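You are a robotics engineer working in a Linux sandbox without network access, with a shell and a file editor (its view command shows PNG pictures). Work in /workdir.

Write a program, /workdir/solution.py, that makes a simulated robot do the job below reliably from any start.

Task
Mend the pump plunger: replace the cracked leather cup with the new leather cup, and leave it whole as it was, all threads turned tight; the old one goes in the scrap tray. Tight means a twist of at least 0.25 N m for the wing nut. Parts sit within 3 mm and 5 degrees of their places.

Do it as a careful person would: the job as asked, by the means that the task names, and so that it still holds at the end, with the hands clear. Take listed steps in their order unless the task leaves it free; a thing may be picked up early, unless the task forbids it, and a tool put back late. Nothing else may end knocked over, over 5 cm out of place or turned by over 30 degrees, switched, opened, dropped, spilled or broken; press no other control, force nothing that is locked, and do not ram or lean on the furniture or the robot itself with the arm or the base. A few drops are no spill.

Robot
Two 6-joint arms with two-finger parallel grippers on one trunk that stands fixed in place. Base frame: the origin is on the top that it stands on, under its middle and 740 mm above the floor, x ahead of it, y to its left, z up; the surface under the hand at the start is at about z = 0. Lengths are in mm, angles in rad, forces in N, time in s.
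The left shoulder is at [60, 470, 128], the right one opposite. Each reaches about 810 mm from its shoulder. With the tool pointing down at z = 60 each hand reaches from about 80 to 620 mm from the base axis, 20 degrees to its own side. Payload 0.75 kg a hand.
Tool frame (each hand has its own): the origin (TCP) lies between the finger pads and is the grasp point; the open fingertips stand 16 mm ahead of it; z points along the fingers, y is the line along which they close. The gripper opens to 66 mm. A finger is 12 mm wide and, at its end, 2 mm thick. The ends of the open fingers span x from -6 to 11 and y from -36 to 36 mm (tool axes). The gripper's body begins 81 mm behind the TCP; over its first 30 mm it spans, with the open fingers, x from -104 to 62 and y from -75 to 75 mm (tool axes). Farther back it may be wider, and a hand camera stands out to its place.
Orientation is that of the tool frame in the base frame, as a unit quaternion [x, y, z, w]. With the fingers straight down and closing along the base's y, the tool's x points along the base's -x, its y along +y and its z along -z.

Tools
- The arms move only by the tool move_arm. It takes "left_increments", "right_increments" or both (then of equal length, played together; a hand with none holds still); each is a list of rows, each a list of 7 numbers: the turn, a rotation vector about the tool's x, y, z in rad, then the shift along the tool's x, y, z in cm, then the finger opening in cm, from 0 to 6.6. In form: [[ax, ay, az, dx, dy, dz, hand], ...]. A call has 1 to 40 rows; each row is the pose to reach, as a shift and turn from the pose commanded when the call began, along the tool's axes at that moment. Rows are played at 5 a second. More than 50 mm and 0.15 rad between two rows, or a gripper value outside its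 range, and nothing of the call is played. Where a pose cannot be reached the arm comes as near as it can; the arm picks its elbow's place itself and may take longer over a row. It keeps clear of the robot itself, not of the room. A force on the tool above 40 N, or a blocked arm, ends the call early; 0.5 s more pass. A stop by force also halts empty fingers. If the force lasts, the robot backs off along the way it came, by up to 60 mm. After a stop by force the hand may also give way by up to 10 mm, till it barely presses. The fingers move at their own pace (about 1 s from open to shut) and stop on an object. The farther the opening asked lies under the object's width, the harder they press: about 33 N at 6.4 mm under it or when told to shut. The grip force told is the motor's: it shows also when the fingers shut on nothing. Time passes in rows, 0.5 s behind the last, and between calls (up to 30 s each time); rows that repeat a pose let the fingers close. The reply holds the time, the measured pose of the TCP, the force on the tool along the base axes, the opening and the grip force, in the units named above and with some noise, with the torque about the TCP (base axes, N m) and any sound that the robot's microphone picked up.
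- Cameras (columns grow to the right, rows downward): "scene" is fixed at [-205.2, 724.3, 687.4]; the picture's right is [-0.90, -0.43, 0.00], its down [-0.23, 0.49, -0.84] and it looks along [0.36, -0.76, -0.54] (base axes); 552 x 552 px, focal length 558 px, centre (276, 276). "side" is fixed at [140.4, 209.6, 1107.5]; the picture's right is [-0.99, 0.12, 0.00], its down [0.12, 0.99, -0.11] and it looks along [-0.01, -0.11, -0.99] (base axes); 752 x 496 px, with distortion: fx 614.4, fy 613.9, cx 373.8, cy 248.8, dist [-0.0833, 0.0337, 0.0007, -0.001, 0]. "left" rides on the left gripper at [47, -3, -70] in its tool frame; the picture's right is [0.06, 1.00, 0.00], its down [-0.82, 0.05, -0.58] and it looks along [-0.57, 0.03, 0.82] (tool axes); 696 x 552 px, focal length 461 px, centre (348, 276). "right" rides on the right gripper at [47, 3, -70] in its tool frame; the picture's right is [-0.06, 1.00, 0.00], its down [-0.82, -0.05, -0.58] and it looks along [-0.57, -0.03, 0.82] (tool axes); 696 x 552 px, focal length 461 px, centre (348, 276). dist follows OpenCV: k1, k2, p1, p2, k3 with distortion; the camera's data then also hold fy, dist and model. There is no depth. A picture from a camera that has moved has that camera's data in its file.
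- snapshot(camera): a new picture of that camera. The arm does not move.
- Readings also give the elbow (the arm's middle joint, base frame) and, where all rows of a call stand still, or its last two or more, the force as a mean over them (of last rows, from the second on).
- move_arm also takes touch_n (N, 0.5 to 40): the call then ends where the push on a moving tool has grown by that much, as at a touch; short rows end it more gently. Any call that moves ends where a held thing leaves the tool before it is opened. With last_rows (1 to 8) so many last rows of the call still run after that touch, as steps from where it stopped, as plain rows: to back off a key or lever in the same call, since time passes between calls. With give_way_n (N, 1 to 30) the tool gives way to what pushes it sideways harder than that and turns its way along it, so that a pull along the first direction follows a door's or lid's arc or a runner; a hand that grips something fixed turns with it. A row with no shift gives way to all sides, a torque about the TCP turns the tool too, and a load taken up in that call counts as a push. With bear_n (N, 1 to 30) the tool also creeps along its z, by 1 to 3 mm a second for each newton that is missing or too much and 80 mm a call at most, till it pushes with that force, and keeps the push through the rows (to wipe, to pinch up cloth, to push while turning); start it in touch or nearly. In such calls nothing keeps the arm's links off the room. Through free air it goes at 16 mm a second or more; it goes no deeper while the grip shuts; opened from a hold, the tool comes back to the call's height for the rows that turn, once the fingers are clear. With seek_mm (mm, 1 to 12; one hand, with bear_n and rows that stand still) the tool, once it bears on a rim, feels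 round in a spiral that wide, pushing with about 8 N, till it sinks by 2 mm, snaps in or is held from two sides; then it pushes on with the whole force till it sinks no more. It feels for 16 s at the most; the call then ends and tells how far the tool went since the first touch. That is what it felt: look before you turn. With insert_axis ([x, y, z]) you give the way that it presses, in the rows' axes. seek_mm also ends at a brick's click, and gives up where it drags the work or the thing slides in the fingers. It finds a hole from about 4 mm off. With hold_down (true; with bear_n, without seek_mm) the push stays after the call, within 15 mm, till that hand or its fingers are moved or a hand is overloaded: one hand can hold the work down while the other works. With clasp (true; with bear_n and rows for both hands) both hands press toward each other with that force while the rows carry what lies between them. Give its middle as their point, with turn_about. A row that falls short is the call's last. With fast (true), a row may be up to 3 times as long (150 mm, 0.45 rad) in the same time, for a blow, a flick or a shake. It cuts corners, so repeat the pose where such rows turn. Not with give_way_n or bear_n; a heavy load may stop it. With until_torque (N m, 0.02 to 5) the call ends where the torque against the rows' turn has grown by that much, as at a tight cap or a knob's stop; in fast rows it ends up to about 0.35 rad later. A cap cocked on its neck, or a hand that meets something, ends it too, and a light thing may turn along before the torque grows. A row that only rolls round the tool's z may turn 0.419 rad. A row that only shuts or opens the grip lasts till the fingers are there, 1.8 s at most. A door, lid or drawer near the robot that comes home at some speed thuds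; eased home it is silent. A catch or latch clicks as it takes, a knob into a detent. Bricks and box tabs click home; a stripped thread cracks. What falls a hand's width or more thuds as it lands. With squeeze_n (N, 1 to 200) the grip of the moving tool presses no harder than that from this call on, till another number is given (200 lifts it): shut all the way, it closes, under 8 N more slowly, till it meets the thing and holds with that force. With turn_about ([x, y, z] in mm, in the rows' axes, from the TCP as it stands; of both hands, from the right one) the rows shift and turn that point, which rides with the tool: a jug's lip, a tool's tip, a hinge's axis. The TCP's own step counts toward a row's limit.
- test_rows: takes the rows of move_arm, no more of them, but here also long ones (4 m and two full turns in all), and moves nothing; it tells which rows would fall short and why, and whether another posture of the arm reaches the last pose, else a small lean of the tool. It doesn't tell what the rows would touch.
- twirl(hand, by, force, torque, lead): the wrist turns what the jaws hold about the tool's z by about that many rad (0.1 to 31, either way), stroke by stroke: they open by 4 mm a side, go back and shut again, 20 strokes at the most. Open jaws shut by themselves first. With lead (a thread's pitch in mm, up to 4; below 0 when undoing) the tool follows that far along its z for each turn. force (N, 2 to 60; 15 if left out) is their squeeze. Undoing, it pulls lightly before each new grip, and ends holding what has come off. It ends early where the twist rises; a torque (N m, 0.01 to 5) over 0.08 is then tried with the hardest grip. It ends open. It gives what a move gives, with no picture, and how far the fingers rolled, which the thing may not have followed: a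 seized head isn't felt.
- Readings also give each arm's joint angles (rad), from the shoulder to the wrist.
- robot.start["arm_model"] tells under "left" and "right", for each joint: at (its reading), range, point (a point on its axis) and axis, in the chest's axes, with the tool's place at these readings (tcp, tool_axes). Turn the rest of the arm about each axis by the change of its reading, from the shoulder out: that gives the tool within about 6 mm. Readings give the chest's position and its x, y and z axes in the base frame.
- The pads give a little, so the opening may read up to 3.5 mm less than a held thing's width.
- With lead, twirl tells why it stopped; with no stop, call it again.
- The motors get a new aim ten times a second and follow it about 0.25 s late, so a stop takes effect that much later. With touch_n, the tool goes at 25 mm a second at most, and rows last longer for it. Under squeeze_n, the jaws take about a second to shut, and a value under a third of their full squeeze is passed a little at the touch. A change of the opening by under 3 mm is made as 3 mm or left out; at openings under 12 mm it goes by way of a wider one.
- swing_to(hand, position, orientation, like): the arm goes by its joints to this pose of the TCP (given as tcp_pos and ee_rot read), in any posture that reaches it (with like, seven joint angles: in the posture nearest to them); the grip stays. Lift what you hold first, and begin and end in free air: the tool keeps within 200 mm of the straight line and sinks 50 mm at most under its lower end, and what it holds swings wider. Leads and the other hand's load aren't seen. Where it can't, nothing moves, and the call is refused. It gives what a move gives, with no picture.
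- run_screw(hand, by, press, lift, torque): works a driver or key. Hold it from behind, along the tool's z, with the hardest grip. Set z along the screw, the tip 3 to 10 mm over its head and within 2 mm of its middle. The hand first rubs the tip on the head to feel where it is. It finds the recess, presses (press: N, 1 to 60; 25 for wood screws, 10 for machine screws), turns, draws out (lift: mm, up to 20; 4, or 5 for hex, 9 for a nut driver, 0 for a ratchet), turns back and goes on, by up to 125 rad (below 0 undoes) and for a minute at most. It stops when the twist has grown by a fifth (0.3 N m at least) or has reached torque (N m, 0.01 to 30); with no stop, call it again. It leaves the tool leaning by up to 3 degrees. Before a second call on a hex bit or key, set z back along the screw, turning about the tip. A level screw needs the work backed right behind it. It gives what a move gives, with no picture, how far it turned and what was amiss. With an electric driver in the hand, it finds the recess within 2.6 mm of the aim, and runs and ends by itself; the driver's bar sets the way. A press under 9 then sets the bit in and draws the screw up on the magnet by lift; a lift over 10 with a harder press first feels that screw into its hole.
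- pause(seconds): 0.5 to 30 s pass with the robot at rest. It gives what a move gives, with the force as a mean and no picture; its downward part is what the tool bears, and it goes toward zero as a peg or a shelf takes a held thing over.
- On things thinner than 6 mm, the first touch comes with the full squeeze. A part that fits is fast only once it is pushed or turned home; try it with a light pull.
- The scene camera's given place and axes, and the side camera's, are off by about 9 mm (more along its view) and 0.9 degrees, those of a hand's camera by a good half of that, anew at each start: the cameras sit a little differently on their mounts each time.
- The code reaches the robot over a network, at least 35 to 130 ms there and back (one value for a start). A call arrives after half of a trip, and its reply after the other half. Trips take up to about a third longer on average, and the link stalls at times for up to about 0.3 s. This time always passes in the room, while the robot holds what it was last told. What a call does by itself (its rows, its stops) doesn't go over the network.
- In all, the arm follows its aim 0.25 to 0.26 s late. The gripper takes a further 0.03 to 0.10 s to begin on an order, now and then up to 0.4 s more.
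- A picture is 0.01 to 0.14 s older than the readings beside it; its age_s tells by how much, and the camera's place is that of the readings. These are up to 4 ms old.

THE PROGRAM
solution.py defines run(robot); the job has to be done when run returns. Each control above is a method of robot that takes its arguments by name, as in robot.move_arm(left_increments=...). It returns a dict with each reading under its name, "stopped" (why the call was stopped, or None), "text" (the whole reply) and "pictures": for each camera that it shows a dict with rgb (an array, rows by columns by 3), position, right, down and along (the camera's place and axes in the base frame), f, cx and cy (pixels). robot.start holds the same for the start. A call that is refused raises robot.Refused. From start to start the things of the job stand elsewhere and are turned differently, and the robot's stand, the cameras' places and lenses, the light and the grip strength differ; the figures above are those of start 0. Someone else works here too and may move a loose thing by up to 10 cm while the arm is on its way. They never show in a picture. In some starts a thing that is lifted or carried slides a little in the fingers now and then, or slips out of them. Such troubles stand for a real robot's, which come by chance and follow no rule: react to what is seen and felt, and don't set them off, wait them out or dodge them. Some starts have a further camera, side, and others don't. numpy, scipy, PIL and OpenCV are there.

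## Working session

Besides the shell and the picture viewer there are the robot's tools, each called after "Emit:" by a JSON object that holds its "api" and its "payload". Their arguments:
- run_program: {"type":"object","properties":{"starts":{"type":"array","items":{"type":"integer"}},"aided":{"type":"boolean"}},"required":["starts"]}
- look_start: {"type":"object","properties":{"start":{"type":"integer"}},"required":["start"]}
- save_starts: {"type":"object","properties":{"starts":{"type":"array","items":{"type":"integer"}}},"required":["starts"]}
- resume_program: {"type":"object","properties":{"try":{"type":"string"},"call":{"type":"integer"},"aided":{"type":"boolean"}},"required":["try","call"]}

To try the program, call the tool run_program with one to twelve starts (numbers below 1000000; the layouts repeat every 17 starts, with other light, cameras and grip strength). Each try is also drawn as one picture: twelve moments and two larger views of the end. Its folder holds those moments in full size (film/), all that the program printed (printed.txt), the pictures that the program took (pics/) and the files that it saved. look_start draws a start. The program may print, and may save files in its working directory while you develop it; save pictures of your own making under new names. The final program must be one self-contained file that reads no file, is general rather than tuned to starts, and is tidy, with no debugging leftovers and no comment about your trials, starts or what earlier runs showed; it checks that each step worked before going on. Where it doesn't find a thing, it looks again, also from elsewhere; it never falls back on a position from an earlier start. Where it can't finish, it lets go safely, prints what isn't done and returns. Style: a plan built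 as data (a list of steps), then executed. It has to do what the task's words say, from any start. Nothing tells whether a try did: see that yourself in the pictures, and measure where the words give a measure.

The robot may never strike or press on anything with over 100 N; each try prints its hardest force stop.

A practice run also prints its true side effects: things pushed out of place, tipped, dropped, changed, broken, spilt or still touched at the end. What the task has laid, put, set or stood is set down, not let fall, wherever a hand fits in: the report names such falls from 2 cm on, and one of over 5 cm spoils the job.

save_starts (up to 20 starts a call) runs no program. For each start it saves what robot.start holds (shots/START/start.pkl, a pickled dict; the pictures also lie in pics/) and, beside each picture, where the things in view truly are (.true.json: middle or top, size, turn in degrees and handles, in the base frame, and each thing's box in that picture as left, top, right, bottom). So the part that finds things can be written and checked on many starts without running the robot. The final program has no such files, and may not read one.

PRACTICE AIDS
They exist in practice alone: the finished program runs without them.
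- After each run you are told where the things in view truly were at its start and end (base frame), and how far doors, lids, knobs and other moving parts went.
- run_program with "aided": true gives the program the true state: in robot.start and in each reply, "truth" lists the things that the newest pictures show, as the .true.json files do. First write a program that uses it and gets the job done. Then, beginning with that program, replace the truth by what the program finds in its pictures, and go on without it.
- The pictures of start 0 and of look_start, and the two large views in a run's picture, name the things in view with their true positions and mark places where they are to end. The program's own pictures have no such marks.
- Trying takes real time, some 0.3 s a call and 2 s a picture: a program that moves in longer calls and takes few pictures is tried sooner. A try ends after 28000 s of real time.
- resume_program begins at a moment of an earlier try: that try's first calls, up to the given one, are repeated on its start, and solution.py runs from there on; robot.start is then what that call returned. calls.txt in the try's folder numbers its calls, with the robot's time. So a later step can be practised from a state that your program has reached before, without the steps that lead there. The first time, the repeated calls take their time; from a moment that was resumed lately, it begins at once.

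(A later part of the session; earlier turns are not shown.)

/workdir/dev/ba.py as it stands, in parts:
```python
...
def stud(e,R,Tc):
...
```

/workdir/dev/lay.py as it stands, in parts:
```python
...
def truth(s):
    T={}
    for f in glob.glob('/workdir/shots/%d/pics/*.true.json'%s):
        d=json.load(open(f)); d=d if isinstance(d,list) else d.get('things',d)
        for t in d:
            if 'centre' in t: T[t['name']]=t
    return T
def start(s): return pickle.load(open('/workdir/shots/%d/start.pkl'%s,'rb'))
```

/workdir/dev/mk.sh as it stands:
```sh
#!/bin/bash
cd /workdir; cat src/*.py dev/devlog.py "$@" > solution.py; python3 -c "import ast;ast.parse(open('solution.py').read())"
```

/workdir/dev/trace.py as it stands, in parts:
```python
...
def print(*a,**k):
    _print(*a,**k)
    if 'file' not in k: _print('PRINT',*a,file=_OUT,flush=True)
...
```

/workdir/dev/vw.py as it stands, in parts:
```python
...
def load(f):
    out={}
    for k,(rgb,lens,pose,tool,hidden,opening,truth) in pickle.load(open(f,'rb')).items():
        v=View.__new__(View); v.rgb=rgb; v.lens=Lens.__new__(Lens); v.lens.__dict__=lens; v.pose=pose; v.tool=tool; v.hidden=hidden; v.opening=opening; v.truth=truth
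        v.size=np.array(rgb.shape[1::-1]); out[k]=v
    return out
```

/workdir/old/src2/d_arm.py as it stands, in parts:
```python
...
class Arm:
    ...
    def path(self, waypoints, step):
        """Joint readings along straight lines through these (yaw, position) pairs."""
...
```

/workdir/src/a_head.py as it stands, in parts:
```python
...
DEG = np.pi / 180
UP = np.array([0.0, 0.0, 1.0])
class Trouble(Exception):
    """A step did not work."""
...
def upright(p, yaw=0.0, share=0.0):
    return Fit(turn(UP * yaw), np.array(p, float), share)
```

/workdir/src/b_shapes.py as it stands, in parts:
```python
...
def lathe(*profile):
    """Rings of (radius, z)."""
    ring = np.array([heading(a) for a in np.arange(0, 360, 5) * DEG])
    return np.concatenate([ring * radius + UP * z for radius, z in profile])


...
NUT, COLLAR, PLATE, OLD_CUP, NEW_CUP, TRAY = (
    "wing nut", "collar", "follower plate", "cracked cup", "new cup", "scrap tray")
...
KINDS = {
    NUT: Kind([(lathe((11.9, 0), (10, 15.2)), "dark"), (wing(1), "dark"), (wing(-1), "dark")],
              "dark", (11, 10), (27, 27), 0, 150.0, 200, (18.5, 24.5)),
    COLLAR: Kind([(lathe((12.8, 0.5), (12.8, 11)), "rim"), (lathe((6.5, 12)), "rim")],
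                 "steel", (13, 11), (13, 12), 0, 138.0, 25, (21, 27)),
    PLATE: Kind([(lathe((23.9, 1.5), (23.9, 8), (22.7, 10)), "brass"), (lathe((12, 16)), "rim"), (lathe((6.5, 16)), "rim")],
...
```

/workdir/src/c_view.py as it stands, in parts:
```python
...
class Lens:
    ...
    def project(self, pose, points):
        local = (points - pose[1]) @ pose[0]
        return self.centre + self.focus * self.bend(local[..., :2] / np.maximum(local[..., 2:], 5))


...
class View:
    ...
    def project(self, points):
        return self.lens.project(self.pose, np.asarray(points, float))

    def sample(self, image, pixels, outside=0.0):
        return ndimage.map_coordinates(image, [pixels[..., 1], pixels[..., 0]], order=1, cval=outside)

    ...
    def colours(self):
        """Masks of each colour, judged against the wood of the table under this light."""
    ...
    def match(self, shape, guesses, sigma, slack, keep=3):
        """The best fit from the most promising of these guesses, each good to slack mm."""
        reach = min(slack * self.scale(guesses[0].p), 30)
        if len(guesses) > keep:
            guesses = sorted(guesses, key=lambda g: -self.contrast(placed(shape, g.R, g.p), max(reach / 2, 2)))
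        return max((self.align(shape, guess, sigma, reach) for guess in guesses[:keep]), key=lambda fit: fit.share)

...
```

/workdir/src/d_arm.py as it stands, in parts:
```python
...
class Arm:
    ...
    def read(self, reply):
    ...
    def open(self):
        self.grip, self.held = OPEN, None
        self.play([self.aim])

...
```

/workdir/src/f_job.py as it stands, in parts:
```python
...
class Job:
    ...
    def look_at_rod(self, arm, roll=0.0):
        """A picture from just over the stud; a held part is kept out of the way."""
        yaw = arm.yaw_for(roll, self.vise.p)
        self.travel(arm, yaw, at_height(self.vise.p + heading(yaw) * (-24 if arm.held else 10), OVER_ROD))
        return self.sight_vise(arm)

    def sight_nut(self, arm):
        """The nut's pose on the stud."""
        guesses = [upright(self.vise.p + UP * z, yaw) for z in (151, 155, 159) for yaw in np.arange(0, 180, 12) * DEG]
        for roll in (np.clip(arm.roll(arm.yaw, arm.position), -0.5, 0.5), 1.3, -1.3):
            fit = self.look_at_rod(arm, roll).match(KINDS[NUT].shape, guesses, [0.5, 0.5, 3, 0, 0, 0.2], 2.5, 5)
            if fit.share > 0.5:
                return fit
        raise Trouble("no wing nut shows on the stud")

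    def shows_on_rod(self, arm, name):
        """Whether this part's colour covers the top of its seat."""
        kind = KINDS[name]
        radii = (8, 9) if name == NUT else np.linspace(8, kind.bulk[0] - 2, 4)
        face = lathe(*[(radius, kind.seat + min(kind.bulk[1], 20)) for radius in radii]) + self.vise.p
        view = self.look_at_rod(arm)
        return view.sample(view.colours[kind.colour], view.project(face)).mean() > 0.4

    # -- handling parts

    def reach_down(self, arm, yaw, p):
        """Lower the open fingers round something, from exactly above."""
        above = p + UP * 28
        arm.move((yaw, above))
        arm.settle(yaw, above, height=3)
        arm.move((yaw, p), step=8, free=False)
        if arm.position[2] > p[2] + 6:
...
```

```bash
cd /workdir; python3 - <<'E'
import re
s=open('src/f_job.py').read()
old=s[s.index("    def sight_nut(self, arm):"):s.index("    # -- handling parts")]
new='''    def match_nut(self, view):
        guesses = [upright(self.vise.p + UP * z, yaw) for z in (151, 155, 159) for yaw in np.arange(0, 180, 12) * DEG]
        return view.match(KINDS[NUT].shape, guesses, [0.5, 0.5, 3, 0, 0, 0.2], 2.5, 5)

    def sight_nut(self, arm):
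        """The nut's pose on the stud."""
        for roll in (np.clip(arm.roll(arm.yaw, arm.position), -0.5, 0.5), 1.3, -1.3):
            fit = self.match_nut(self.look_at_rod(arm, roll))
            if fit.share > 0.5:
                return fit
        raise Trouble("no wing nut shows on the stud")

    def shows_on_rod(self, arm, name):
        """Whether the nut's outline shows on the stud, or a flat part's colour over its seat."""
        kind, view = KINDS[name], self.look_at_rod(arm)
        if name == NUT:
            return self.match_nut(view).share > 0.5
        face = lathe(*[(radius, kind.seat + kind.bulk[1]) for radius in np.linspace(8, kind.bulk[0] - 2, 4)])
        return view.sample(view.colours[kind.colour], view.project(face + self.vise.p)).mean() > 0.4

'''
s=s.replace(old,new)
open('src/f_job.py','w').write(s)
E
dev/mk.sh dev/trace.py
```

```text
(no output)
```

Emit:
{"api": "run_program", "payload": {"starts": [3], "aided": true}}

```text
start 3: the program ran to its end; ended at 768 s after 411 calls; force stops 0; side effects: none; picture: runs/016_start3/film.png
truly, at the start (base frame, mm): new leather cup middle [144.0, 72.0, 9.0], turned 70.0 degrees; follower plate middle [170.0, 184.0, 130.0], turned -135.0 degrees; spacer collar middle [170.0, 184.0, 144.0], turned -135.0 degrees; wing nut middle [170.0, 184.0, 163.0], turned -135.0 degrees; cracked leather cup middle [170.0, 184.0, 113.0], turned -135.0 degrees; scrap top [268.0, 295.0, 4.0], turned -136.0 degrees; scrap tray middle [268.0, 295.0, 14.0], turned -136.0 degrees; pump grease tin middle [537.0, 240.0, 35.0], turned -115.0 degrees; pipe paste tin middle [424.0, 71.0, 25.0], turned -115.0 degrees; leaflet middle [201.0, -118.0, 133.0], turned -140.0 degrees
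truly, at the end (base frame, mm): new leather cup middle [144.0, 72.0, 9.0], turned 70.0 degrees; follower plate middle [361.0, 188.0, 8.0], turned -95.0 degrees; spacer collar middle [15.0, 240.0, 6.0], turned -152.0 degrees; wing nut middle [45.0, 129.0, 13.0], turned -145.0 degrees; cracked leather cup middle [269.0, 294.0, 13.0], turned -107.0 degrees; scrap top [268.0, 295.0, 4.0], turned -136.0 degrees; scrap tray middle [268.0, 295.0, 14.0], turned -136.0 degrees; leaflet middle [201.0, -118.0, 133.0], turned -140.0 degrees; pump grease tin middle [537.0, 240.0, 35.0], turned -115.0 degrees
Trying to put the cracked cup in the scrap tray: the cracked cup does not stand where it was set down.
Trying to put the cracked cup in the scrap tray: no room for the fingers round the cracked cup.
Trying to put the cracked cup in the scrap tray: the right arm met something (stopped in row 9 (right hand): the arm was blocked (hand on something outside); the commanded pose is now the measured one).
Trying to put the cracked cup in the scrap tray: the right arm met something (stopped in row 9 (right hand): the arm was blocked (hand on something outside); the commanded pose is now the measured one).
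Trying to put the cracked cup in the scrap tray: the right arm met something (stopped in row 14 (right hand): the arm was blocked; the commanded pose is now the measured one).
Trying to put the cracked cup in the scrap tray: the right arm met something (stopped in row 10 (right hand): the arm was blocked (hand on something outside); the commanded pose is now the measured one).
Trying to put the cracked cup in the scrap tray: the right arm met something (stopped in row 9 (right hand): the arm was blocked (hand on something outside); the commanded pose is now the measured one).
Not done: put the cracked cup in the scrap tray; fit the new cup; fit the follower plate; fit the collar; start the wing nut on its thread; run the wing nut down; tighten the wing nut; draw the hands back.
```

```bash
cd /workdir; grep -v "spin\|regrip\| grip " runs/016_start3/out.txt | cut -c1-230 | sed -n 18,120p
```

```text
#10-11 face [L, [177.6  184.14 110.  ], 1.00, 230] -> None [122.  195.4 228.4] roll 1.17 F[0. 1. 1.] Mz 0.00 op 65.9 
#12   cal left n 5 pts 189/213 med 0.30 moved [-0.6  -0.52 -0.17]  [ 0.36  0.28 -0.39 -0.95 -1.46  2.73]
=== #12 find the new cup t=26.8
=== #12 find the scrap tray t=26.8
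=== #12 unscrew the wing nut t=26.8
#12-12 park [R] -> None [ 300.7 -470.1  325.3] roll 0.00 F[-1. -1. -1.] Mz 0.00 op 65.9 
#12   route left via [146. 193. 228.] to [170. 190. 212.] roll 0.52 gaps 42..9..9 stretch 0.68
#14   cal left n 6 pts 136/177 med 0.52 moved [-0.    0.3   0.04]  [ 0.29  0.19 -0.32 -0.93 -1.54  2.71]
#12-14 sight_nut [L] -> Fit([177.48 184.12 149.74] yaw 45 tilt 0.0 sh 0.96) rod+[ -6.5   7.  212.9] roll 0.51 F[0. 0. 4.] Mz 0.03 op 65.9  TRUE [170.0, 184.0] z150.0 yaw -135.0 tilt 0
#15-23 reach_down [L, 0.39, [177.6  184.14 169.74]] -> None rod+[  0.5  -0.6 168.7] roll -1.57 F[-1.  1.  2.] Mz 0.02 op 65.9 
#14-23 reach_for_hub [L, Fit([177.48 184.12 149.74] yaw 45 tilt 0.0 sh 0.96), 1] -> 0.39 rod+[  0.5  -0.6 168.7] roll -1.57 F[-1.  1.  2.] Mz 0.02 op 65.9 
#70-72 thread_holds [L] -> True rod+[  0.2   0.3 178.2] roll 1.57 F[-0.  2. -4.] Mz -0.01 op 21.3 
#76-78 thread_holds [L] -> True rod+[  0.4   0.3 179. ] roll 1.57 F[1. 0. 2.] Mz -0.04 op 21.3 
#83-84 thread_holds [L] -> False rod+[ -0.5   0.9 187.4] roll 1.56 F[ 0.  0. -4.] Mz 0.03 op 21.0 
#84-85 lift [L, wing nut, Fit([177.11 185.05 167.4 ] yaw 45 tilt 0.0 sh 0.00)] -> None rod+[ -0.5   1.3 210.6] roll 1.56 F[ 0.  0. -5.] Mz 0.02 op 21.0 Fit([-0.05 -0.   20.  ] yaw 157 tilt 0.4 sh 1.00)
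=== #85 lay the wing nut aside t=145.3
#85-85 parking [[L], [177.6  184.14   0.  ]] -> [ 50. 130.   0.]  
#85   route left via [ 82. 231. 220.] to [ 50. 130.  62.] roll -1.31 gaps 15..15..39 stretch 0.60
#87-87 sight_hold [view] -> None [ 53.6 130.7  62.9] roll -1.33 F[-0. -1.  2.] Mz 0.03 op 21.0 Fit([ 0.02  0.03 19.94] yaw 158 tilt 0.4 sh 0.99) TRUE [47.0, 131.0] z42.0 yaw -145.0 tilt 0
#92-92 spot [wing nut, [view], [ 50. 130.   0.], 30] -> Fit([ 51.54 128.82   0.71] yaw 36 tilt 0.0 sh 0.97)   TRUE [45.0, 129.0] z0.0 yaw -145.0 tilt 0
#85-92 set_down [L, [ 50. 130.   0.]] -> view [ 49.2 138.3  59.1] roll -1.30 F[-0.  1. -4.] Mz 0.03 op 65.9 
=== #92 lay the collar aside t=160.4
#92-92 park [R] -> None [ 300.7 -470.1  325.3] roll 0.00 F[-1. -1. -1.] Mz 0.00 op 65.9 
#92   route left via [111. 166. 325.] to [174. 193. 212.] roll 0.00 gaps 36..9..9 stretch 0.68
#94   cal left n 7 pts 97/97 med 0.34 moved [ 0.03  0.03 -0.25]  [ 0.22  0.17 -0.27 -0.93 -1.55  2.61]
#94-96 reach_down [L, 1.96, [177.6  184.14 156.5 ]] -> None rod+[  0.1  -0.6 155.4] roll 0.00 F[ 1. -1.  3.] Mz 0.01 op 65.9 
#97-98 lift [L, collar, Fit([177.6  184.14 138.  ] yaw 0 tilt 0.0 sh 0.00)] -> None rod+[ -0.4   0.3 210.7] roll 0.00 F[ 1. -1. -5.] Mz 0.01 op 23.2 Fit([ 0.52  0.   16.19] yaw 0 tilt 0.1 sh 1.00)
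#98-98 parking [[L], [177.6  184.14   0.  ]] -> [ 20. 240.   0.]  
#98   route left via [125. 288. 220.] to [ 20. 240.  62.] roll 0.26 gaps 15..15..38 stretch 0.44
#100-100 sight_hold [view] -> None [ 21.6 241.8  61.3] roll 0.26 F[-1. -1.  2.] Mz 0.02 op 23.2 Fit([ 0.55 -0.02 15.64] yaw 0 tilt 0.1 sh 0.87) TRUE [14.0, 243.0] z45.0 yaw -152.0 tilt 0
#105-105 spot [collar, [view], [ 20. 240.   0.], 30] -> Fit([ 21.7  239.47   0.55] yaw 0 tilt 0.0 sh 0.96)   TRUE [15.0, 240.0] z0.0 yaw -152.0 tilt 0
#98-105 set_down [L, [ 20. 240.   0.]] -> view [ 24.8 239.3  61.2] roll 0.25 F[ 0. -1. -4.] Mz -0.05 op 65.6 
=== #105 lay the follower plate aside t=186.9
#105-105 park [R] -> None [ 300.7 -470.1  325.3] roll 0.00 F[-1. -1. -1.] Mz 0.00 op 65.9 
#105   route left via [123. 293. 220.] to [174. 193. 212.] roll 0.00 gaps 38..9..9 stretch 0.68
#107   cal left n 8 pts 98/98 med 0.30 moved [ 0.02 -0.   -0.06]  [ 0.19  0.17 -0.28 -0.92 -1.54  2.56]
#107-116 reach_down [L, 1.96, [177.6  184.14 140.5 ]] -> None rod+[ -0.2  -0.2 140.6] roll -0.00 F[-1. -0.  0.] Mz 0.04 op 65.6 
#117-118 lift [L, follower plate, Fit([177.6  184.14 122.  ] yaw 0 tilt 0.0 sh 0.00)] -> None rod+[ -0.7   0.5 211.9] roll 0.00 F[-0.  0. -5.] Mz -0.01 op 43.8 Fit([ 0.19  0.   18.71] yaw -0 tilt 0.0 sh 1.00)
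#118-118 parking [[L], [177.6  184.14   0.  ]] -> [370. 190.   0.]  
#118   route left via [273. 187. 325.] to [370. 190.  62.] roll 0.26 gaps 30..30..39 stretch 0.72
#120-120 sight_hold [view] -> None [370.8 191.5  62.5] roll 0.26 F[ 2. -1.  2.] Mz -0.03 op 43.8 Fit([-0.5   0.05 18.68] yaw 0 tilt 1.0 sh 0.91) TRUE [363.0, 191.0] z45.0 yaw -94.0 tilt 0
#125-125 spot [follower plate, [view], [370. 190.   0.], 30] -> Fit([368.14 188.2   -0.37] yaw -0 tilt 0.0 sh 0.93)   TRUE [361.0, 188.0] z0.0 yaw -95.0 tilt 0
#118-125 set_down [L, [370. 190.   0.]] -> view [366.1 186.9  60.3] roll 0.27 F[-0. -0. -4.] Mz 0.01 op 65.9 
=== #125 put the cracked cup in the scrap tray t=214.8
#125-125 park [R] -> None [ 300.7 -470.1  325.3] roll 0.00 F[-1. -1. -1.] Mz 0.00 op 65.9 
#125   route left via [270. 190. 325.] to [174. 193. 212.] roll 0.00 gaps 43..9..9 stretch 0.68
#127   cal left n 9 pts 98/98 med 0.46 moved [ 0.02  0.01 -0.06]  [ 0.16  0.17 -0.28 -0.92 -1.54  2.5 ]
#127-132 reach_down [L, 1.96, [177.6  184.14 122.5 ]] -> None rod+[  0.2  -0.7 124. ] roll 0.00 F[ 1. -0.  3.] Mz -0.03 op 65.9 
#133-134 lift [L, cracked cup, Fit([177.6  184.14 104.  ] yaw 0 tilt 0.0 sh 0.00)] -> None rod+[ -0.3  -1.3 211.1] roll 0.00 F[ 0.  0. -4.] Mz -0.01 op 56.6 Fit([ 0.65  0.   18.91] yaw -0 tilt 0.2 sh 1.00)
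#134   route left via [228. 240. 325.] to [278. 298.  92.] roll 0.00 gaps 29..29..39 stretch 0.53
#136-136 sight_hold [view] -> None [278.4 296.7  92.8] roll 0.00 F[ 0. -0.  3.] Mz -0.06 op 56.6 Fit([ 0.51  0.08 18.55] yaw -0 tilt 1.0 sh 0.93) TRUE [270.0, 297.0] z74.0 yaw -106.0 tilt 1
#138-138 spot [scrap tray, [view, view, view], [278. 298.   0.], 130] -> Fit([276. 296.   0.] yaw 45 tilt 0.0 sh 0.91)   TRUE [268.0, 295.0] z0.0 yaw -136.0 tilt 0
#138   route left via [277. 296.  93.] to [276. 296.  66.] roll 0.00 gaps 39..21..21 stretch 0.51
#140-140 sight_hold [view] -> None [276.4 294.3  69.2] roll 0.00 F[1. 0. 2.] Mz 0.00 op 56.6 Fit([ 0.49  0.12 18.59] yaw 0 tilt 0.9 sh 0.72) TRUE [269.0, 294.0] z50.0 yaw -107.0 tilt 0
#145-145 spot [cracked cup, [view], [276. 296.   4.], 30] -> None   TRUE [269.0, 294.0] z4.0 yaw -107.0 tilt 0
#138-145 set_down [L, [276. 296.   4.]] TROUBLE the cracked cup does not stand where it was set down
PRINT Trying to put the cracked cup in the scrap tray: the cracked cup does not stand where it was set down.
#145-146 recover [] -> None  
#148-148 spot [cracked cup, [view, view], [276. 296.   0.], 200] -> Fit([281.38 295.96  -0.03] yaw -0 tilt 0.0 sh 0.80)   TRUE [269.0, 294.0] z4.0 yaw -107.0 tilt 0
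#148-148 park [R] -> None [ 300.9 -470.1  325. ] roll 0.00 F[-1.  0.  0.] Mz 0.01 op 65.9 
PRINT Trying to put the cracked cup in the scrap tray: no room for the fingers round the cracked cup.
#148-148 recover [] -> None  
#150-150 spot [cracked cup, [view, view], [281.38 295.96   0.  ], 200] -> Fit([407.7  293.41   0.14] yaw 0 tilt 0.0 sh 0.57)   TRUE [269.0, 294.0] z4.0 yaw -107.0 tilt 0
#150-150 park [R] -> None [ 300.9 -470.1  325. ] roll 0.00 F[-1.  0.  0.] Mz 0.01 op 65.9 
#150-150 park [R] -> None [ 300.9 -470.1  325. ] roll 0.00 F[-1.  0.  0.] Mz 0.01 op 65.9 
#150   route left via [342. 294. 130.] to [408. 293.  62.] roll -2.62 gaps 35..28..28 stretch 0.68
#152-152 spot [cracked cup, [view], [407.7  293.41   0.14], 120] -> None   TRUE [269.0, 294.0] z4.0 yaw -107.0 tilt 0
#154-154 spot [cracked cup, [view, view], [407.7  293.41   0.  ], 200] -> Fit([468.91 305.98   0.02] yaw 0 tilt 0.0 sh 0.60)   TRUE [269.0, 294.0] z4.0 yaw -107.0 tilt 0
#154-154 park [R] -> None [ 300.9 -470.1  325. ] roll 0.00 F[-1.  0.  0.] Mz 0.01 op 65.9 
#154   route left via [438. 300.  62.] to [469. 306.  62.] roll 0.26 gaps 43..27..28 stretch 0.76
#156-156 spot [cracked cup, [view], [468.91 305.98   0.02], 120] -> None   TRUE [269.0, 294.0] z4.0 yaw -107.0 tilt 0
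#158-158 spot [cracked cup, [view, view], [468.91 305.98   0.  ], 200] -> None   TRUE [269.0, 294.0] z4.0 yaw -107.0 tilt 0
#158-158 spot [cracked cup, [view, view], [200.   0.   0.], 750] -> None   TRUE [269.0, 294.0] z4.0 yaw -107.0 tilt 0
#158-158 park [R] -> None [ 300.9 -470.1  325. ] roll 0.00 F[-1.  0.  0.] Mz 0.01 op 65.9 
#158   route left via [411. 329. 240.] to [354. 352. 240.] roll 0.00 gaps 39..39..99 stretch 0.73
#158-159 face [L, [468.91 305.98   0.  ], 0, 240] -> None [354.3 349.5 239.5] roll 0.01 F[ 6. -2.  3.] Mz 0.01 op 65.6 
#160-160 spot [cracked cup, [view], [468.91 305.98   0.  ], 200] -> None   TRUE [269.0, 294.0] z4.0 yaw -107.0 tilt 0
#160-160 spot [cracked cup, [view], [200.   0.   0.], 750] -> None   TRUE [269.0, 294.0] z4.0 yaw -107.0 tilt 0
#160-160 park [R] -> None [ 300.9 -470.1  325. ] roll 0.00 F[-1.  0.  0.] Mz 0.01 op 65.9 
#160   route left via [408. 266. 240.] to [462. 183. 240.] roll 2.14 gaps 99..66..66 stretch 0.96
#160-161 face [L, [468.91 305.98   0.  ], 2.10, 240] -> None [465.2 183.1 238.5] roll 2.14 F[-10.   6.  -4.] Mz 0.01 op 65.6 
#162-162 spot [cracked cup, [view], [468.91 305.98   0.  ], 200] -> None   TRUE [269.0, 294.0] z4.0 yaw -107.0 tilt 0
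#162-162 spot [cracked cup, [view], [200.   0.   0.], 750] -> None   TRUE [269.0, 294.0] z4.0 yaw -107.0 tilt 0
#162-162 park [R] -> None [ 300.9 -470.1  325. ] roll 0.00 F[-1.  0.  0.] Mz 0.01 op 65.9 
#162   route left via [507. 291. 240.] to [549. 400. 240.] roll -2.14 gaps 65..65..66 stretch 0.96
#162-163 face [L, [468.91 305.98   0.  ], -2.10, 240] -> None [547.5 399.  238.1] roll -2.14 F[-11.   1.  -5.] Mz 0.00 op 65.6 
#164-164 spot [cracked cup, [view], [468.91 305.98   0.  ], 200] -> None   TRUE [269.0, 294.0] z4.0 yaw -107.0 tilt 0
#164-164 spot [cracked cup, [view], [200.   0.   0.], 750] -> None   TRUE [269.0, 294.0] z4.0 yaw -107.0 tilt 0
#164-164 park [R] -> None [ 300.9 -470.1  325. ] roll 0.00 F[-1.  0.  0.] Mz 0.01 op 65.9 
#164   route left via [348. 313. 325.] to [149. 226. 325.] roll 0.00 gaps 64..64..86 stretch 0.78
#164-165 face [L, [207.17  65.93   0.  ], 0, 325.00] -> None [147.8 229.5 324.6] roll -0.00 F[ 2. -5.  4.] Mz -0.04 op 65.6 
#166-166 spot [cracked cup, [view], [468.91 305.98   0.  ], 200] -> None   TRUE [269.0, 294.0] z4.0 yaw -107.0 tilt 0
#166-166 spot [cracked cup, [view], [200.   0.   0.], 750] -> None   TRUE [269.0, 294.0] z4.0 yaw -107.0 tilt 0
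#166-166 park [R] -> None [ 300.9 -470.1  325. ] roll 0.00 F[-1.  0.  0.] Mz 0.01 op 65.9 
#166   route left via [ 70. 224. 325.] to [ -7. 219. 325.] roll 0.00 gaps 84..76..82 stretch 0.78
#166-167 face [L, [-51.19  54.65   0.  ], 0, 325.00] -> None [ -8.  218.3 325.3] roll 0.01 F[ 2.  4. -4.] Mz -0.02 op 65.6 
#168-168 spot [cracked cup, [view], [468.91 305.98   0.  ], 200] -> None   TRUE [269.0, 294.0] z4.0 yaw -107.0 tilt 0
#168-168 spot [cracked cup, [view], [200.   0.   0.], 750] -> None   TRUE [269.0, 294.0] z4.0 yaw -107.0 tilt 0
#168-168 park [R] -> None [ 300.9 -470.1  325. ] roll 0.00 F[-1.  0.  0.] Mz 0.01 op 65.9 
#168   route left via [160. 195. 326.] to [273. 321. 325.] roll 0.00 gaps 83..76..89 stretch 0.78
#168-169 face [L, [412.34 223.36   0.  ], 0, 325.00] -> None [271.4 319.  328.3] roll 0.01 F[-0. -0.  3.] Mz 0.02 op 65.6 
#170-170 spot [cracked cup, [view], [468.91 305.98   0.  ], 200] -> None   TRUE [269.0, 294.0] z4.0 yaw -107.0 tilt 0
#170-170 spot [cracked cup, [view], [200.   0.   0.], 750] -> None   TRUE [269.0, 294.0] z4.0 yaw -107.0 tilt 0
```

View /workdir/runs/016_start3/film.png

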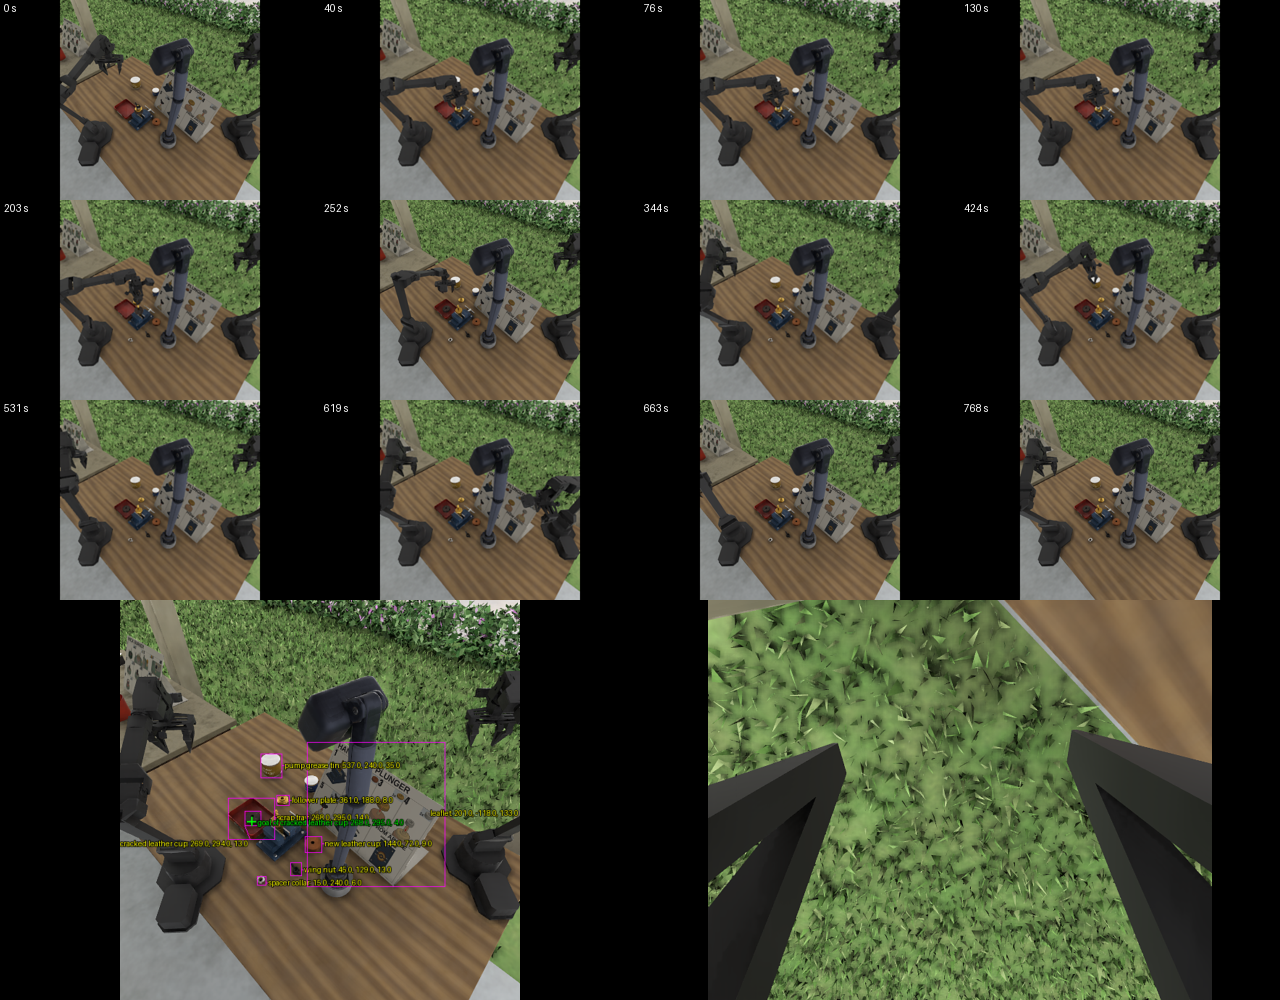

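```bash
cd /workdir; grep -n "TROUBLE\|route right\|blocked" runs/016_start3/out.txt | cut -c1-250 | head -40; cat dev/pm.py; cat dev/off.py; python3 dev/pm.py 016_start3 3 0.7 136 140 145 147 148 152
```

```text
126:#138-145 set_down [L, [276. 296.   4.]] TROUBLE the cracked cup does not stand where it was set down
211:#185   route right via [ 149. -242.  325.] to [150.  33. 325.] roll 0.00 gaps 73..-4..-4 stretch 1.07
214:#187   route right via [161.  31. 325.] to [166.  31. 325.] roll 0.13 gaps -5..-5..-4 stretch 1.07
217:#189   route right via [150.  34. 325.] to [135.  36. 325.] roll -0.13 gaps -4..-5..-4 stretch 1.07
220:#191   route right via [ 119. -127.  325.] to [ 249. -231.  325.] roll 0.92 gaps -4..-4..37 stretch 0.83
225:#193   route right via [ 103. -228.  329.] to [ -41. -225.  325.] roll -0.33 gaps 39..32..34 stretch 0.79
230:#195   route right via [  93. -350.  326.] to [ 273. -321.  325.] roll 0.00 gaps 35..31..86 stretch 0.78
235:#197   route right via [ 372. -371.  327.] to [ 320. -470.  325.] roll 0.00 gaps 88..83..83 stretch 0.78
240:#199   route right via [ 372. -568.  328.] to [ 273. -619.  325.] roll 0.00 gaps 83..83..83 stretch 0.78
245:#201   route right via [ 279. -436.  325.] to [ 285. -254.  325.] roll 2.66 gaps 83..53..53 stretch 0.83
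250:#204   route right via [ 189. -198.  328.] to [  92. -145.  325.] roll 2.76 gaps 54..28..28 stretch 0.85
255:#206   route right via [ 234. -268.  325.] to [ 376. -389.  325.] roll 2.76 gaps 28..28..98 stretch 0.85
260:#208   route right via [ 372. -488.  325.] to [ 366. -585.  325.] roll 2.76 gaps 98..98..98 stretch 0.85
265:#210   route right via [ 305. -661.  326.] to [ 244. -739.  325.] roll 2.76 gaps 98..98..98 stretch 0.85
266:#211 move_arm t=367.4 stopped in row 9 (right hand): the arm was blocked (hand on something outside); the commanded pose is now the measured one
267:#210-211 face [R, [ 207.55 -573.24    0.  ], 2.60, 325.00] TROUBLE the right arm met something (stopped in row 9 (right hand): the arm was blocked (hand on something outside); the commanded pose is now the measured one)
268:PRINT Trying to put the cracked cup in the scrap tray: the right arm met something (stopped in row 9 (right hand): the arm was blocked (hand on something outside); the commanded pose is now the measured one).
272:#213   route right via [ 308. -564.  326.] to [ 300. -470.  325.] roll 0.00 gaps 98..73..73 stretch 0.77
350:#249   route right via [ 273. -350.  327.] to [ 249. -231.  325.] roll 0.92 gaps 71..37..37 stretch 0.83
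355:#251   route right via [ 104. -227.  325.] to [ -41. -225.  325.] roll -0.33 gaps 36..28..34 stretch 0.79
360:#253   route right via [  91. -347.  325.] to [ 273. -321.  325.] roll 0.00 gaps 33..30..86 stretch 0.78
365:#255   route right via [ 373. -371.  327.] to [ 320. -470.  325.] roll 0.00 gaps 87..83..83 stretch 0.78
370:#257   route right via [ 372. -568.  326.] to [ 273. -619.  325.] roll 0.00 gaps 82..82..83 stretch 0.78
375:#259   route right via [ 279. -436.  330.] to [ 285. -254.  325.] roll 2.66 gaps 83..53..53 stretch 0.83
380:#262   route right via [ 189. -199.  325.] to [  92. -145.  325.] roll 2.76 gaps 53..28..28 stretch 0.85
385:#264   route right via [ 234. -267.  325.] to [ 376. -389.  325.] roll 2.76 gaps 28..28..98 stretch 0.85
390:#266   route right via [ 372. -488.  328.] to [ 366. -585.  325.] roll 2.76 gaps 98..98..98 stretch 0.85
395:#268   route right via [ 304. -662.  330.] to [ 244. -739.  325.] roll 2.76 gaps 98..98..98 stretch 0.85
396:#269 move_arm t=477.2 stopped in row 9 (right hand): the arm was blocked (hand on something outside); the commanded pose is now the measured one
397:#268-269 face [R, [ 207.55 -573.24    0.  ], 2.60, 325.00] TROUBLE the right arm met something (stopped in row 9 (right hand): the arm was blocked (hand on something outside); the commanded pose is now the measured one)
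398:PRINT Trying to put the cracked cup in the scrap tray: the right arm met something (stopped in row 9 (right hand): the arm was blocked (hand on something outside); the commanded pose is now the measured one).
402:#271   route right via [ 309. -565.  333.] to [ 300. -470.  325.] roll 0.00 gaps 98..73..73 stretch 0.77
470:#299   route right via [ 275. -350.  325.] to [ 249. -231.  325.] roll 0.92 gaps 73..37..37 stretch 0.83
475:#301   route right via [ 101. -397.  325.] to [ -41. -225.  325.] roll -0.33 gaps 37..32..34 stretch 0.79
476:#302 move_arm t=545.2 the right upper arm leant on something, up to 15 N|stopped in row 14 (right hand): the arm was blocked; the commanded pose is now the measured one
477:#301-302 face [R, [-51.19 -54.65   0.  ], 0, 325.00] TROUBLE the right arm met something (stopped in row 14 (right hand): the arm was blocked; the commanded pose is now the measured one)
478:PRINT Trying to put the cracked cup in the scrap tray: the right arm met something (stopped in row 14 (right hand): the arm was blocked; the commanded pose is now the measured one).
481:#304   route right via [ 217. -338.  326.] to [ 300. -470.  325.] roll 0.00 gaps 46..36..73 stretch 0.77
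555:#336   route right via [ 275. -351.  326.] to [ 249. -231.  325.] roll 0.92 gaps 73..37..37 stretch 0.83
560:#338   route right via [ 102. -227.  328.] to [ -41. -225.  325.] roll -0.33 gaps 37..31..34 stretch 0.79
"""pm.py run cols scale [crop=l,t,r,b] calls... -> v/m.png (pictures of a run by call number)"""
import sys, pickle, cv2, numpy as np
run,cols,scale=sys.argv[1],int(sys.argv[2]),float(sys.argv[3]); a=sys.argv[4:]; crop=None
if a and a[0].startswith('crop='): crop=tuple(map(int,a[0][5:].split(',')));a=a[1:]
rec=pickle.load(open('/workdir/runs/%s/rec.pkl'%run,'rb'))
snaps=[i for i,r in enumerate(rec) if r[0]=='snapshot']
if not a: print(snaps); sys.exit()
want=[]
for s in a:
    if '-' in s: lo,hi=map(int,s.split('-')); want+=[i for i in snaps if lo<=i<=hi]
    else: want.append(int(s))
ims=[]
for i in want:
    for k,p in rec[i][2]['pictures'].items():
        im=cv2.imdecode(p['rgb'],1)[...,::-1]
        if crop: im=im[crop[1]:crop[3],crop[0]:crop[2]]
        im=cv2.resize(np.ascontiguousarray(im),None,fx=scale,fy=scale,interpolation=cv2.INTER_AREA if scale<1 else cv2.INTER_CUBIC)
        cv2.putText(im,'%d %s'%(i,k),(3,14),0,.5,(0,255,255),1); ims.append(im)
h=max(i.shape[0] for i in ims);w=max(i.shape[1] for i in ims)
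W=np.zeros((h*-(-len(ims)//cols),w*cols,3),np.uint8)
for j,im in enumerate(ims): W[h*(j//cols):h*(j//cols)+im.shape[0],w*(j%cols):w*(j%cols)+im.shape[1]]=im
cv2.imwrite('/workdir/v/m.png',W)
"""Replay a run offline with its own solution.py; gives namespace and the calibrated views by call number."""
import sys, os, pickle, numpy as np, cv2
class End(BaseException): pass
def replay(run, upto=10**6, src=None):
    d='/workdir/runs/%s/'%run; os.makedirs('/tmp/off',exist_ok=True); os.chdir('/tmp/off')
    ns={'__name__':'sol'}; exec(compile(open(src or d+'solution.py').read(),'sol','exec'),ns)
    ns['REPLAY']=(d+'rec.pkl',upto)
    class R:
        start=None
        class Refused(Exception): pass
        def __getattr__(s,n): raise End()
    views={}; arms={}; look=ns['Arm'].look
    def spy(self,*a,**k):
        v=look(self,*a,**k); views[self.robot.n]=v; v.arm=self; v.truth=dict(self.robot.truth); arms[self.side]=self; return v
    ns['Arm'].look=spy; ns['Spy'].save=lambda s:None
    try: ns['run'](R())
    except End: pass
    except Exception as e: print('ended by',repr(e))
    os.chdir('/workdir')
    return ns,views,arms
def draw(v,curves,box,s=3):
    im=cv2.resize(np.ascontiguousarray(v.rgb[box[1]:box[3],box[0]:box[2],::-1]),None,fx=s,fy=s,interpolation=cv2.INTER_CUBIC)
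    for c,col in curves:
        for px in (c if c.shape[1]==2 else v.project(c)):
            cv2.circle(im,tuple(np.round((px-box[:2]+.5)*s-.5).astype(int).tolist()),1,col,-1)
    return im
def tile(ims,cols,out='/workdir/v/m.png'):
    h=max(i.shape[0] for i in ims);w=max(i.shape[1] for i in ims)
    W=np.zeros((h*-(-len(ims)//cols),w*cols,3),np.uint8)
    for j,im in enumerate(ims): W[h*(j//cols):h*(j//cols)+im.shape[0],w*(j%cols):w*(j%cols)+im.shape[1]]=im
    cv2.imwrite(out,W)
```

View /workdir/v/m.png

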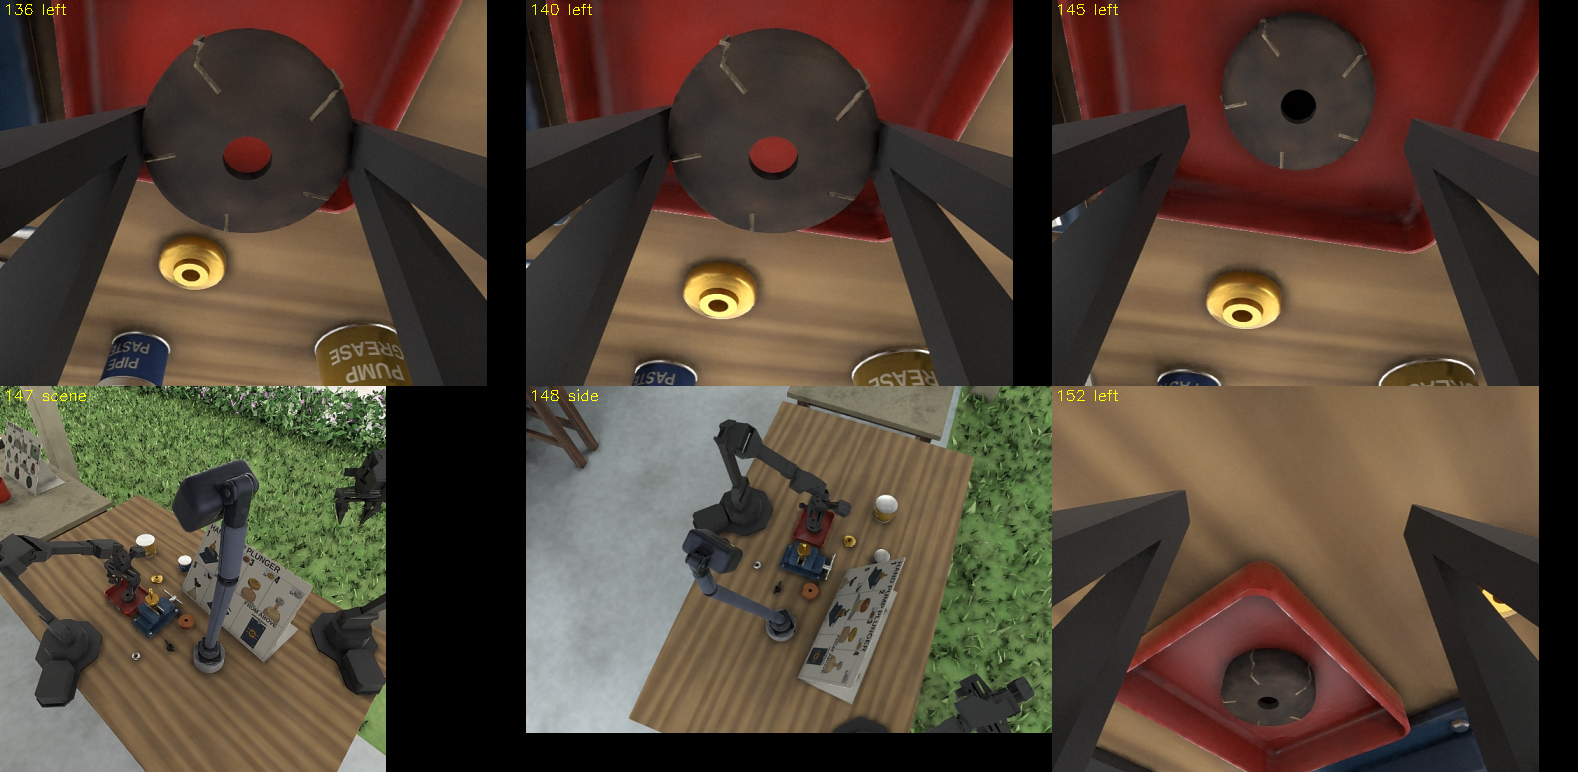

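```bash
cd /workdir; python3 - <<'E'
import pickle,numpy as np
rec=pickle.load(open('runs/016_start3/rec.pkl','rb'))
for i in (211,269,302):
    r=rec[i][2]; print(i,r['right_tcp_pos'],r['right_elbow'],r['right_ft_force'],r['right_joint angles'])
print([i for i,r in enumerate(rec) if r[0]=='snapshot' and 195<i<215 or r[0]=='snapshot' and 298<i<305])
E
python3 dev/pm.py 016_start3 3 0.7 200 210 212 213 303 304
```

```text
211 [319.0, -657.7, 316.9] [84.0, -488.0, 432.1] [3.9, -2.9, 4.4] [-0.66, -0.098, 0.0, 1.384, 0.054, 1.845, -2.71]
269 [320.6, -659.0, 323.6] [86.0, -491.1, 432.1] [5.8, -3.6, 3.7] [-0.66, -0.087, 0.0, 1.349, 0.056, 1.866, -2.74]
302 [59.3, -349.2, 315.6] [60.0, -621.0, 393.9] [-0.2, 1.6, -0.2] [1.569, -0.712, 0.0, 1.868, 0.005, 2.002, -0.099]
[197, 199, 201, 204, 206, 208, 210, 212, 213, 301, 303, 304]
```

View /workdir/v/m.png

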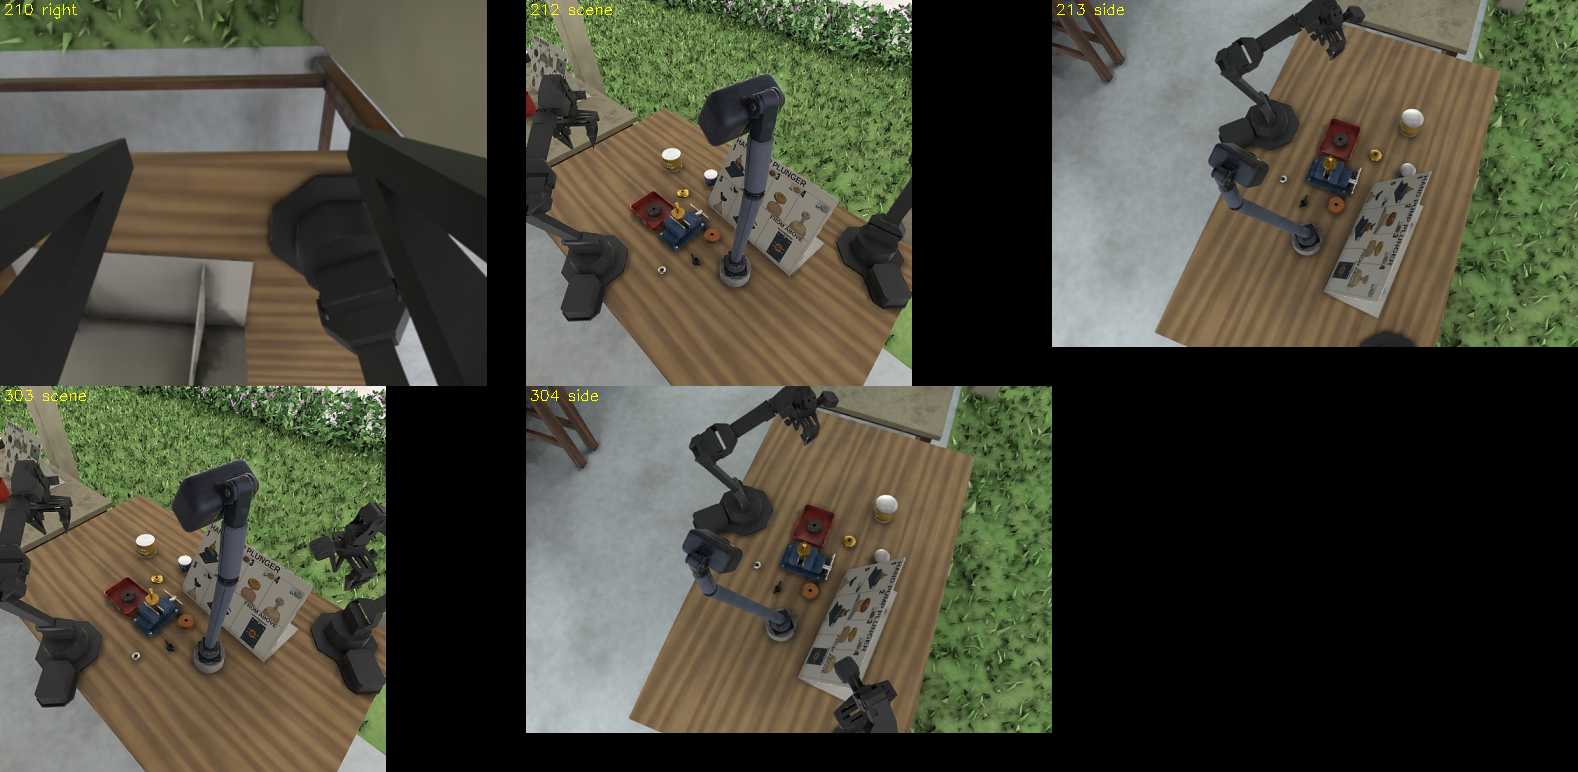

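```bash
cd /workdir; cat dev/lay.py; python3 - <<'E'
import sys; sys.path.insert(0,'dev')
from lay import *
import numpy as np
for s in range(17):
    st=start(s); t=truth(s)
    def pol(n):
        if n not in t: return '-'
        p=np.array(t[n]['centre'][:2]); sg=np.sign(p[1]); d=p-[60,470*sg]
        return '%s r%.0f b%.0f'%(p.astype(int),np.hypot(*d),np.degrees(np.arctan2(-sg*d[1],d[0])))
    print(s,np.round(st['left_tcp_pos']).astype(int),np.round(st['right_tcp_pos']).astype(int),'|vise',pol('wing nut'),'|cup',pol('new leather cup'),'|tray',pol('scrap tray'),'|',[k for k in st['pictures'] if k not in('left','right')],np.round(st['pictures']['scene']['position']).astype(int))
E
```

```text
import json,glob,numpy as np,pickle
def truth(s):
    T={}
    for f in glob.glob('/workdir/shots/%d/pics/*.true.json'%s):
        d=json.load(open(f)); d=d if isinstance(d,list) else d.get('things',d)
        for t in d:
            if 'centre' in t: T[t['name']]=t
    return T
def start(s): return pickle.load(open('/workdir/shots/%d/start.pkl'%s,'rb'))
0 [267 109 325] [ 266 -111  326] |vise [184  42] r446 b74 |cup [ 84 110] r361 b86 |tray [ 294 -137] r407 b55 | ['scene', 'side'] [-205  724  687]
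1 [272  98 325] [ 268 -107  325] |vise [184 -28] r459 b74 |cup [100 168] r305 b82 |tray [365 -41] r526 b55 | ['scene', 'side'] [774  83 915]
2 [330 343 326] [ 301 -470  325] |vise [160 100] r383 b75 |cup [105 339] r139 b71 |tray - | ['scene', 'side'] [-656  351  770]
3 [273 318 350] [ 301 -470  325] |vise [170 184] r306 b69 |cup [144  72] r407 b78 |tray [268 295] r272 b40 | ['scene', 'side'] [-463   64  891]
4 [266 113 325] [ 266 -111  326] |vise [184 -28] r459 b74 |cup [95 64] r408 b85 |tray [343 -11] r539 b58 | ['scene', 'side'] [-15 580 886]
5 [301 470 325] [ 275 -222  326] |vise [219 -64] r436 b69 |cup [ 253 -188] r342 b56 |tray [387 -88] r503 b49 | ['scene', 'side'] [1104  -37 1154]
6 [295 296 327] [ 301 -470  325] |vise [160 100] r383 b75 |cup [134 239] r243 b72 |tray - | ['scene', 'side'] [1024 -710 1069]
7 [274  92 325] [ 259 -128  325] |vise [184 -28] r459 b74 |cup [101 184] r289 b82 |tray [ 345 -232] r371 b40 | ['scene', 'side'] [-50 584 921]
8 [301 471 325] [ 301 -471  325] |vise [255 -99] r419 b62 |cup [341  15] r535 b58 |tray [ 440 -185] r475 b37 | ['scene', 'side'] [1070 -141  730]
9 [301 470 325] [ 283 -212  326] |vise [184 -42] r446 b74 |cup [458 -53] r576 b46 |tray [  66 -196] r274 b89 | ['scene', 'side'] [933  53 953]
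10 [300 471 325] [ 294 -298  326] |vise [184 -42] r446 b74 |cup [309  31] r505 b60 |tray [  90 -226] r246 b83 | ['scene', 'side'] [1474   98 1360]
11 [276  85 325] [ 256 -134  325] |vise [255 -28] r483 b66 |cup [113  76] r398 b82 |tray [ 357 -174] r419 b45 | ['scene', 'side'] [-41 515 862]
12 [263 121 325] [ 258 -130  325] |vise [184 -28] r459 b74 |cup [259 164] r365 b57 |tray [417 -66] r539 b49 | ['scene', 'side'] [1200  203 1071]
13 [301 470 325] [ 280 -310  327] |vise [ 240 -255] r280 b50 |cup [ 384 -306] r363 b27 |tray [ 104 -140] r333 b82 | ['scene', 'side'] [ 424 -974  755]
14 [301 470 325] [ 274 -223  326] |vise [184 -42] r446 b74 |cup [337  23] r526 b58 |tray [ 106 -244] r231 b78 | ['scene', 'side'] [893  12 906]
15 [277  81 325] [ 266 -113  325] |vise [184 -28] r459 b74 |cup [202  96] r400 b69 |tray [359 -87] r486 b52 | ['scene', 'side'] [-386  709 1111]
16 [300 470 325] [ 325 -438  327] |vise [184 -42] r446 b74 |cup [ 294 -166] r384 b52 |tray [ 133 -263] r219 b71 | ['scene', 'side'] [  67 -565  988]
```

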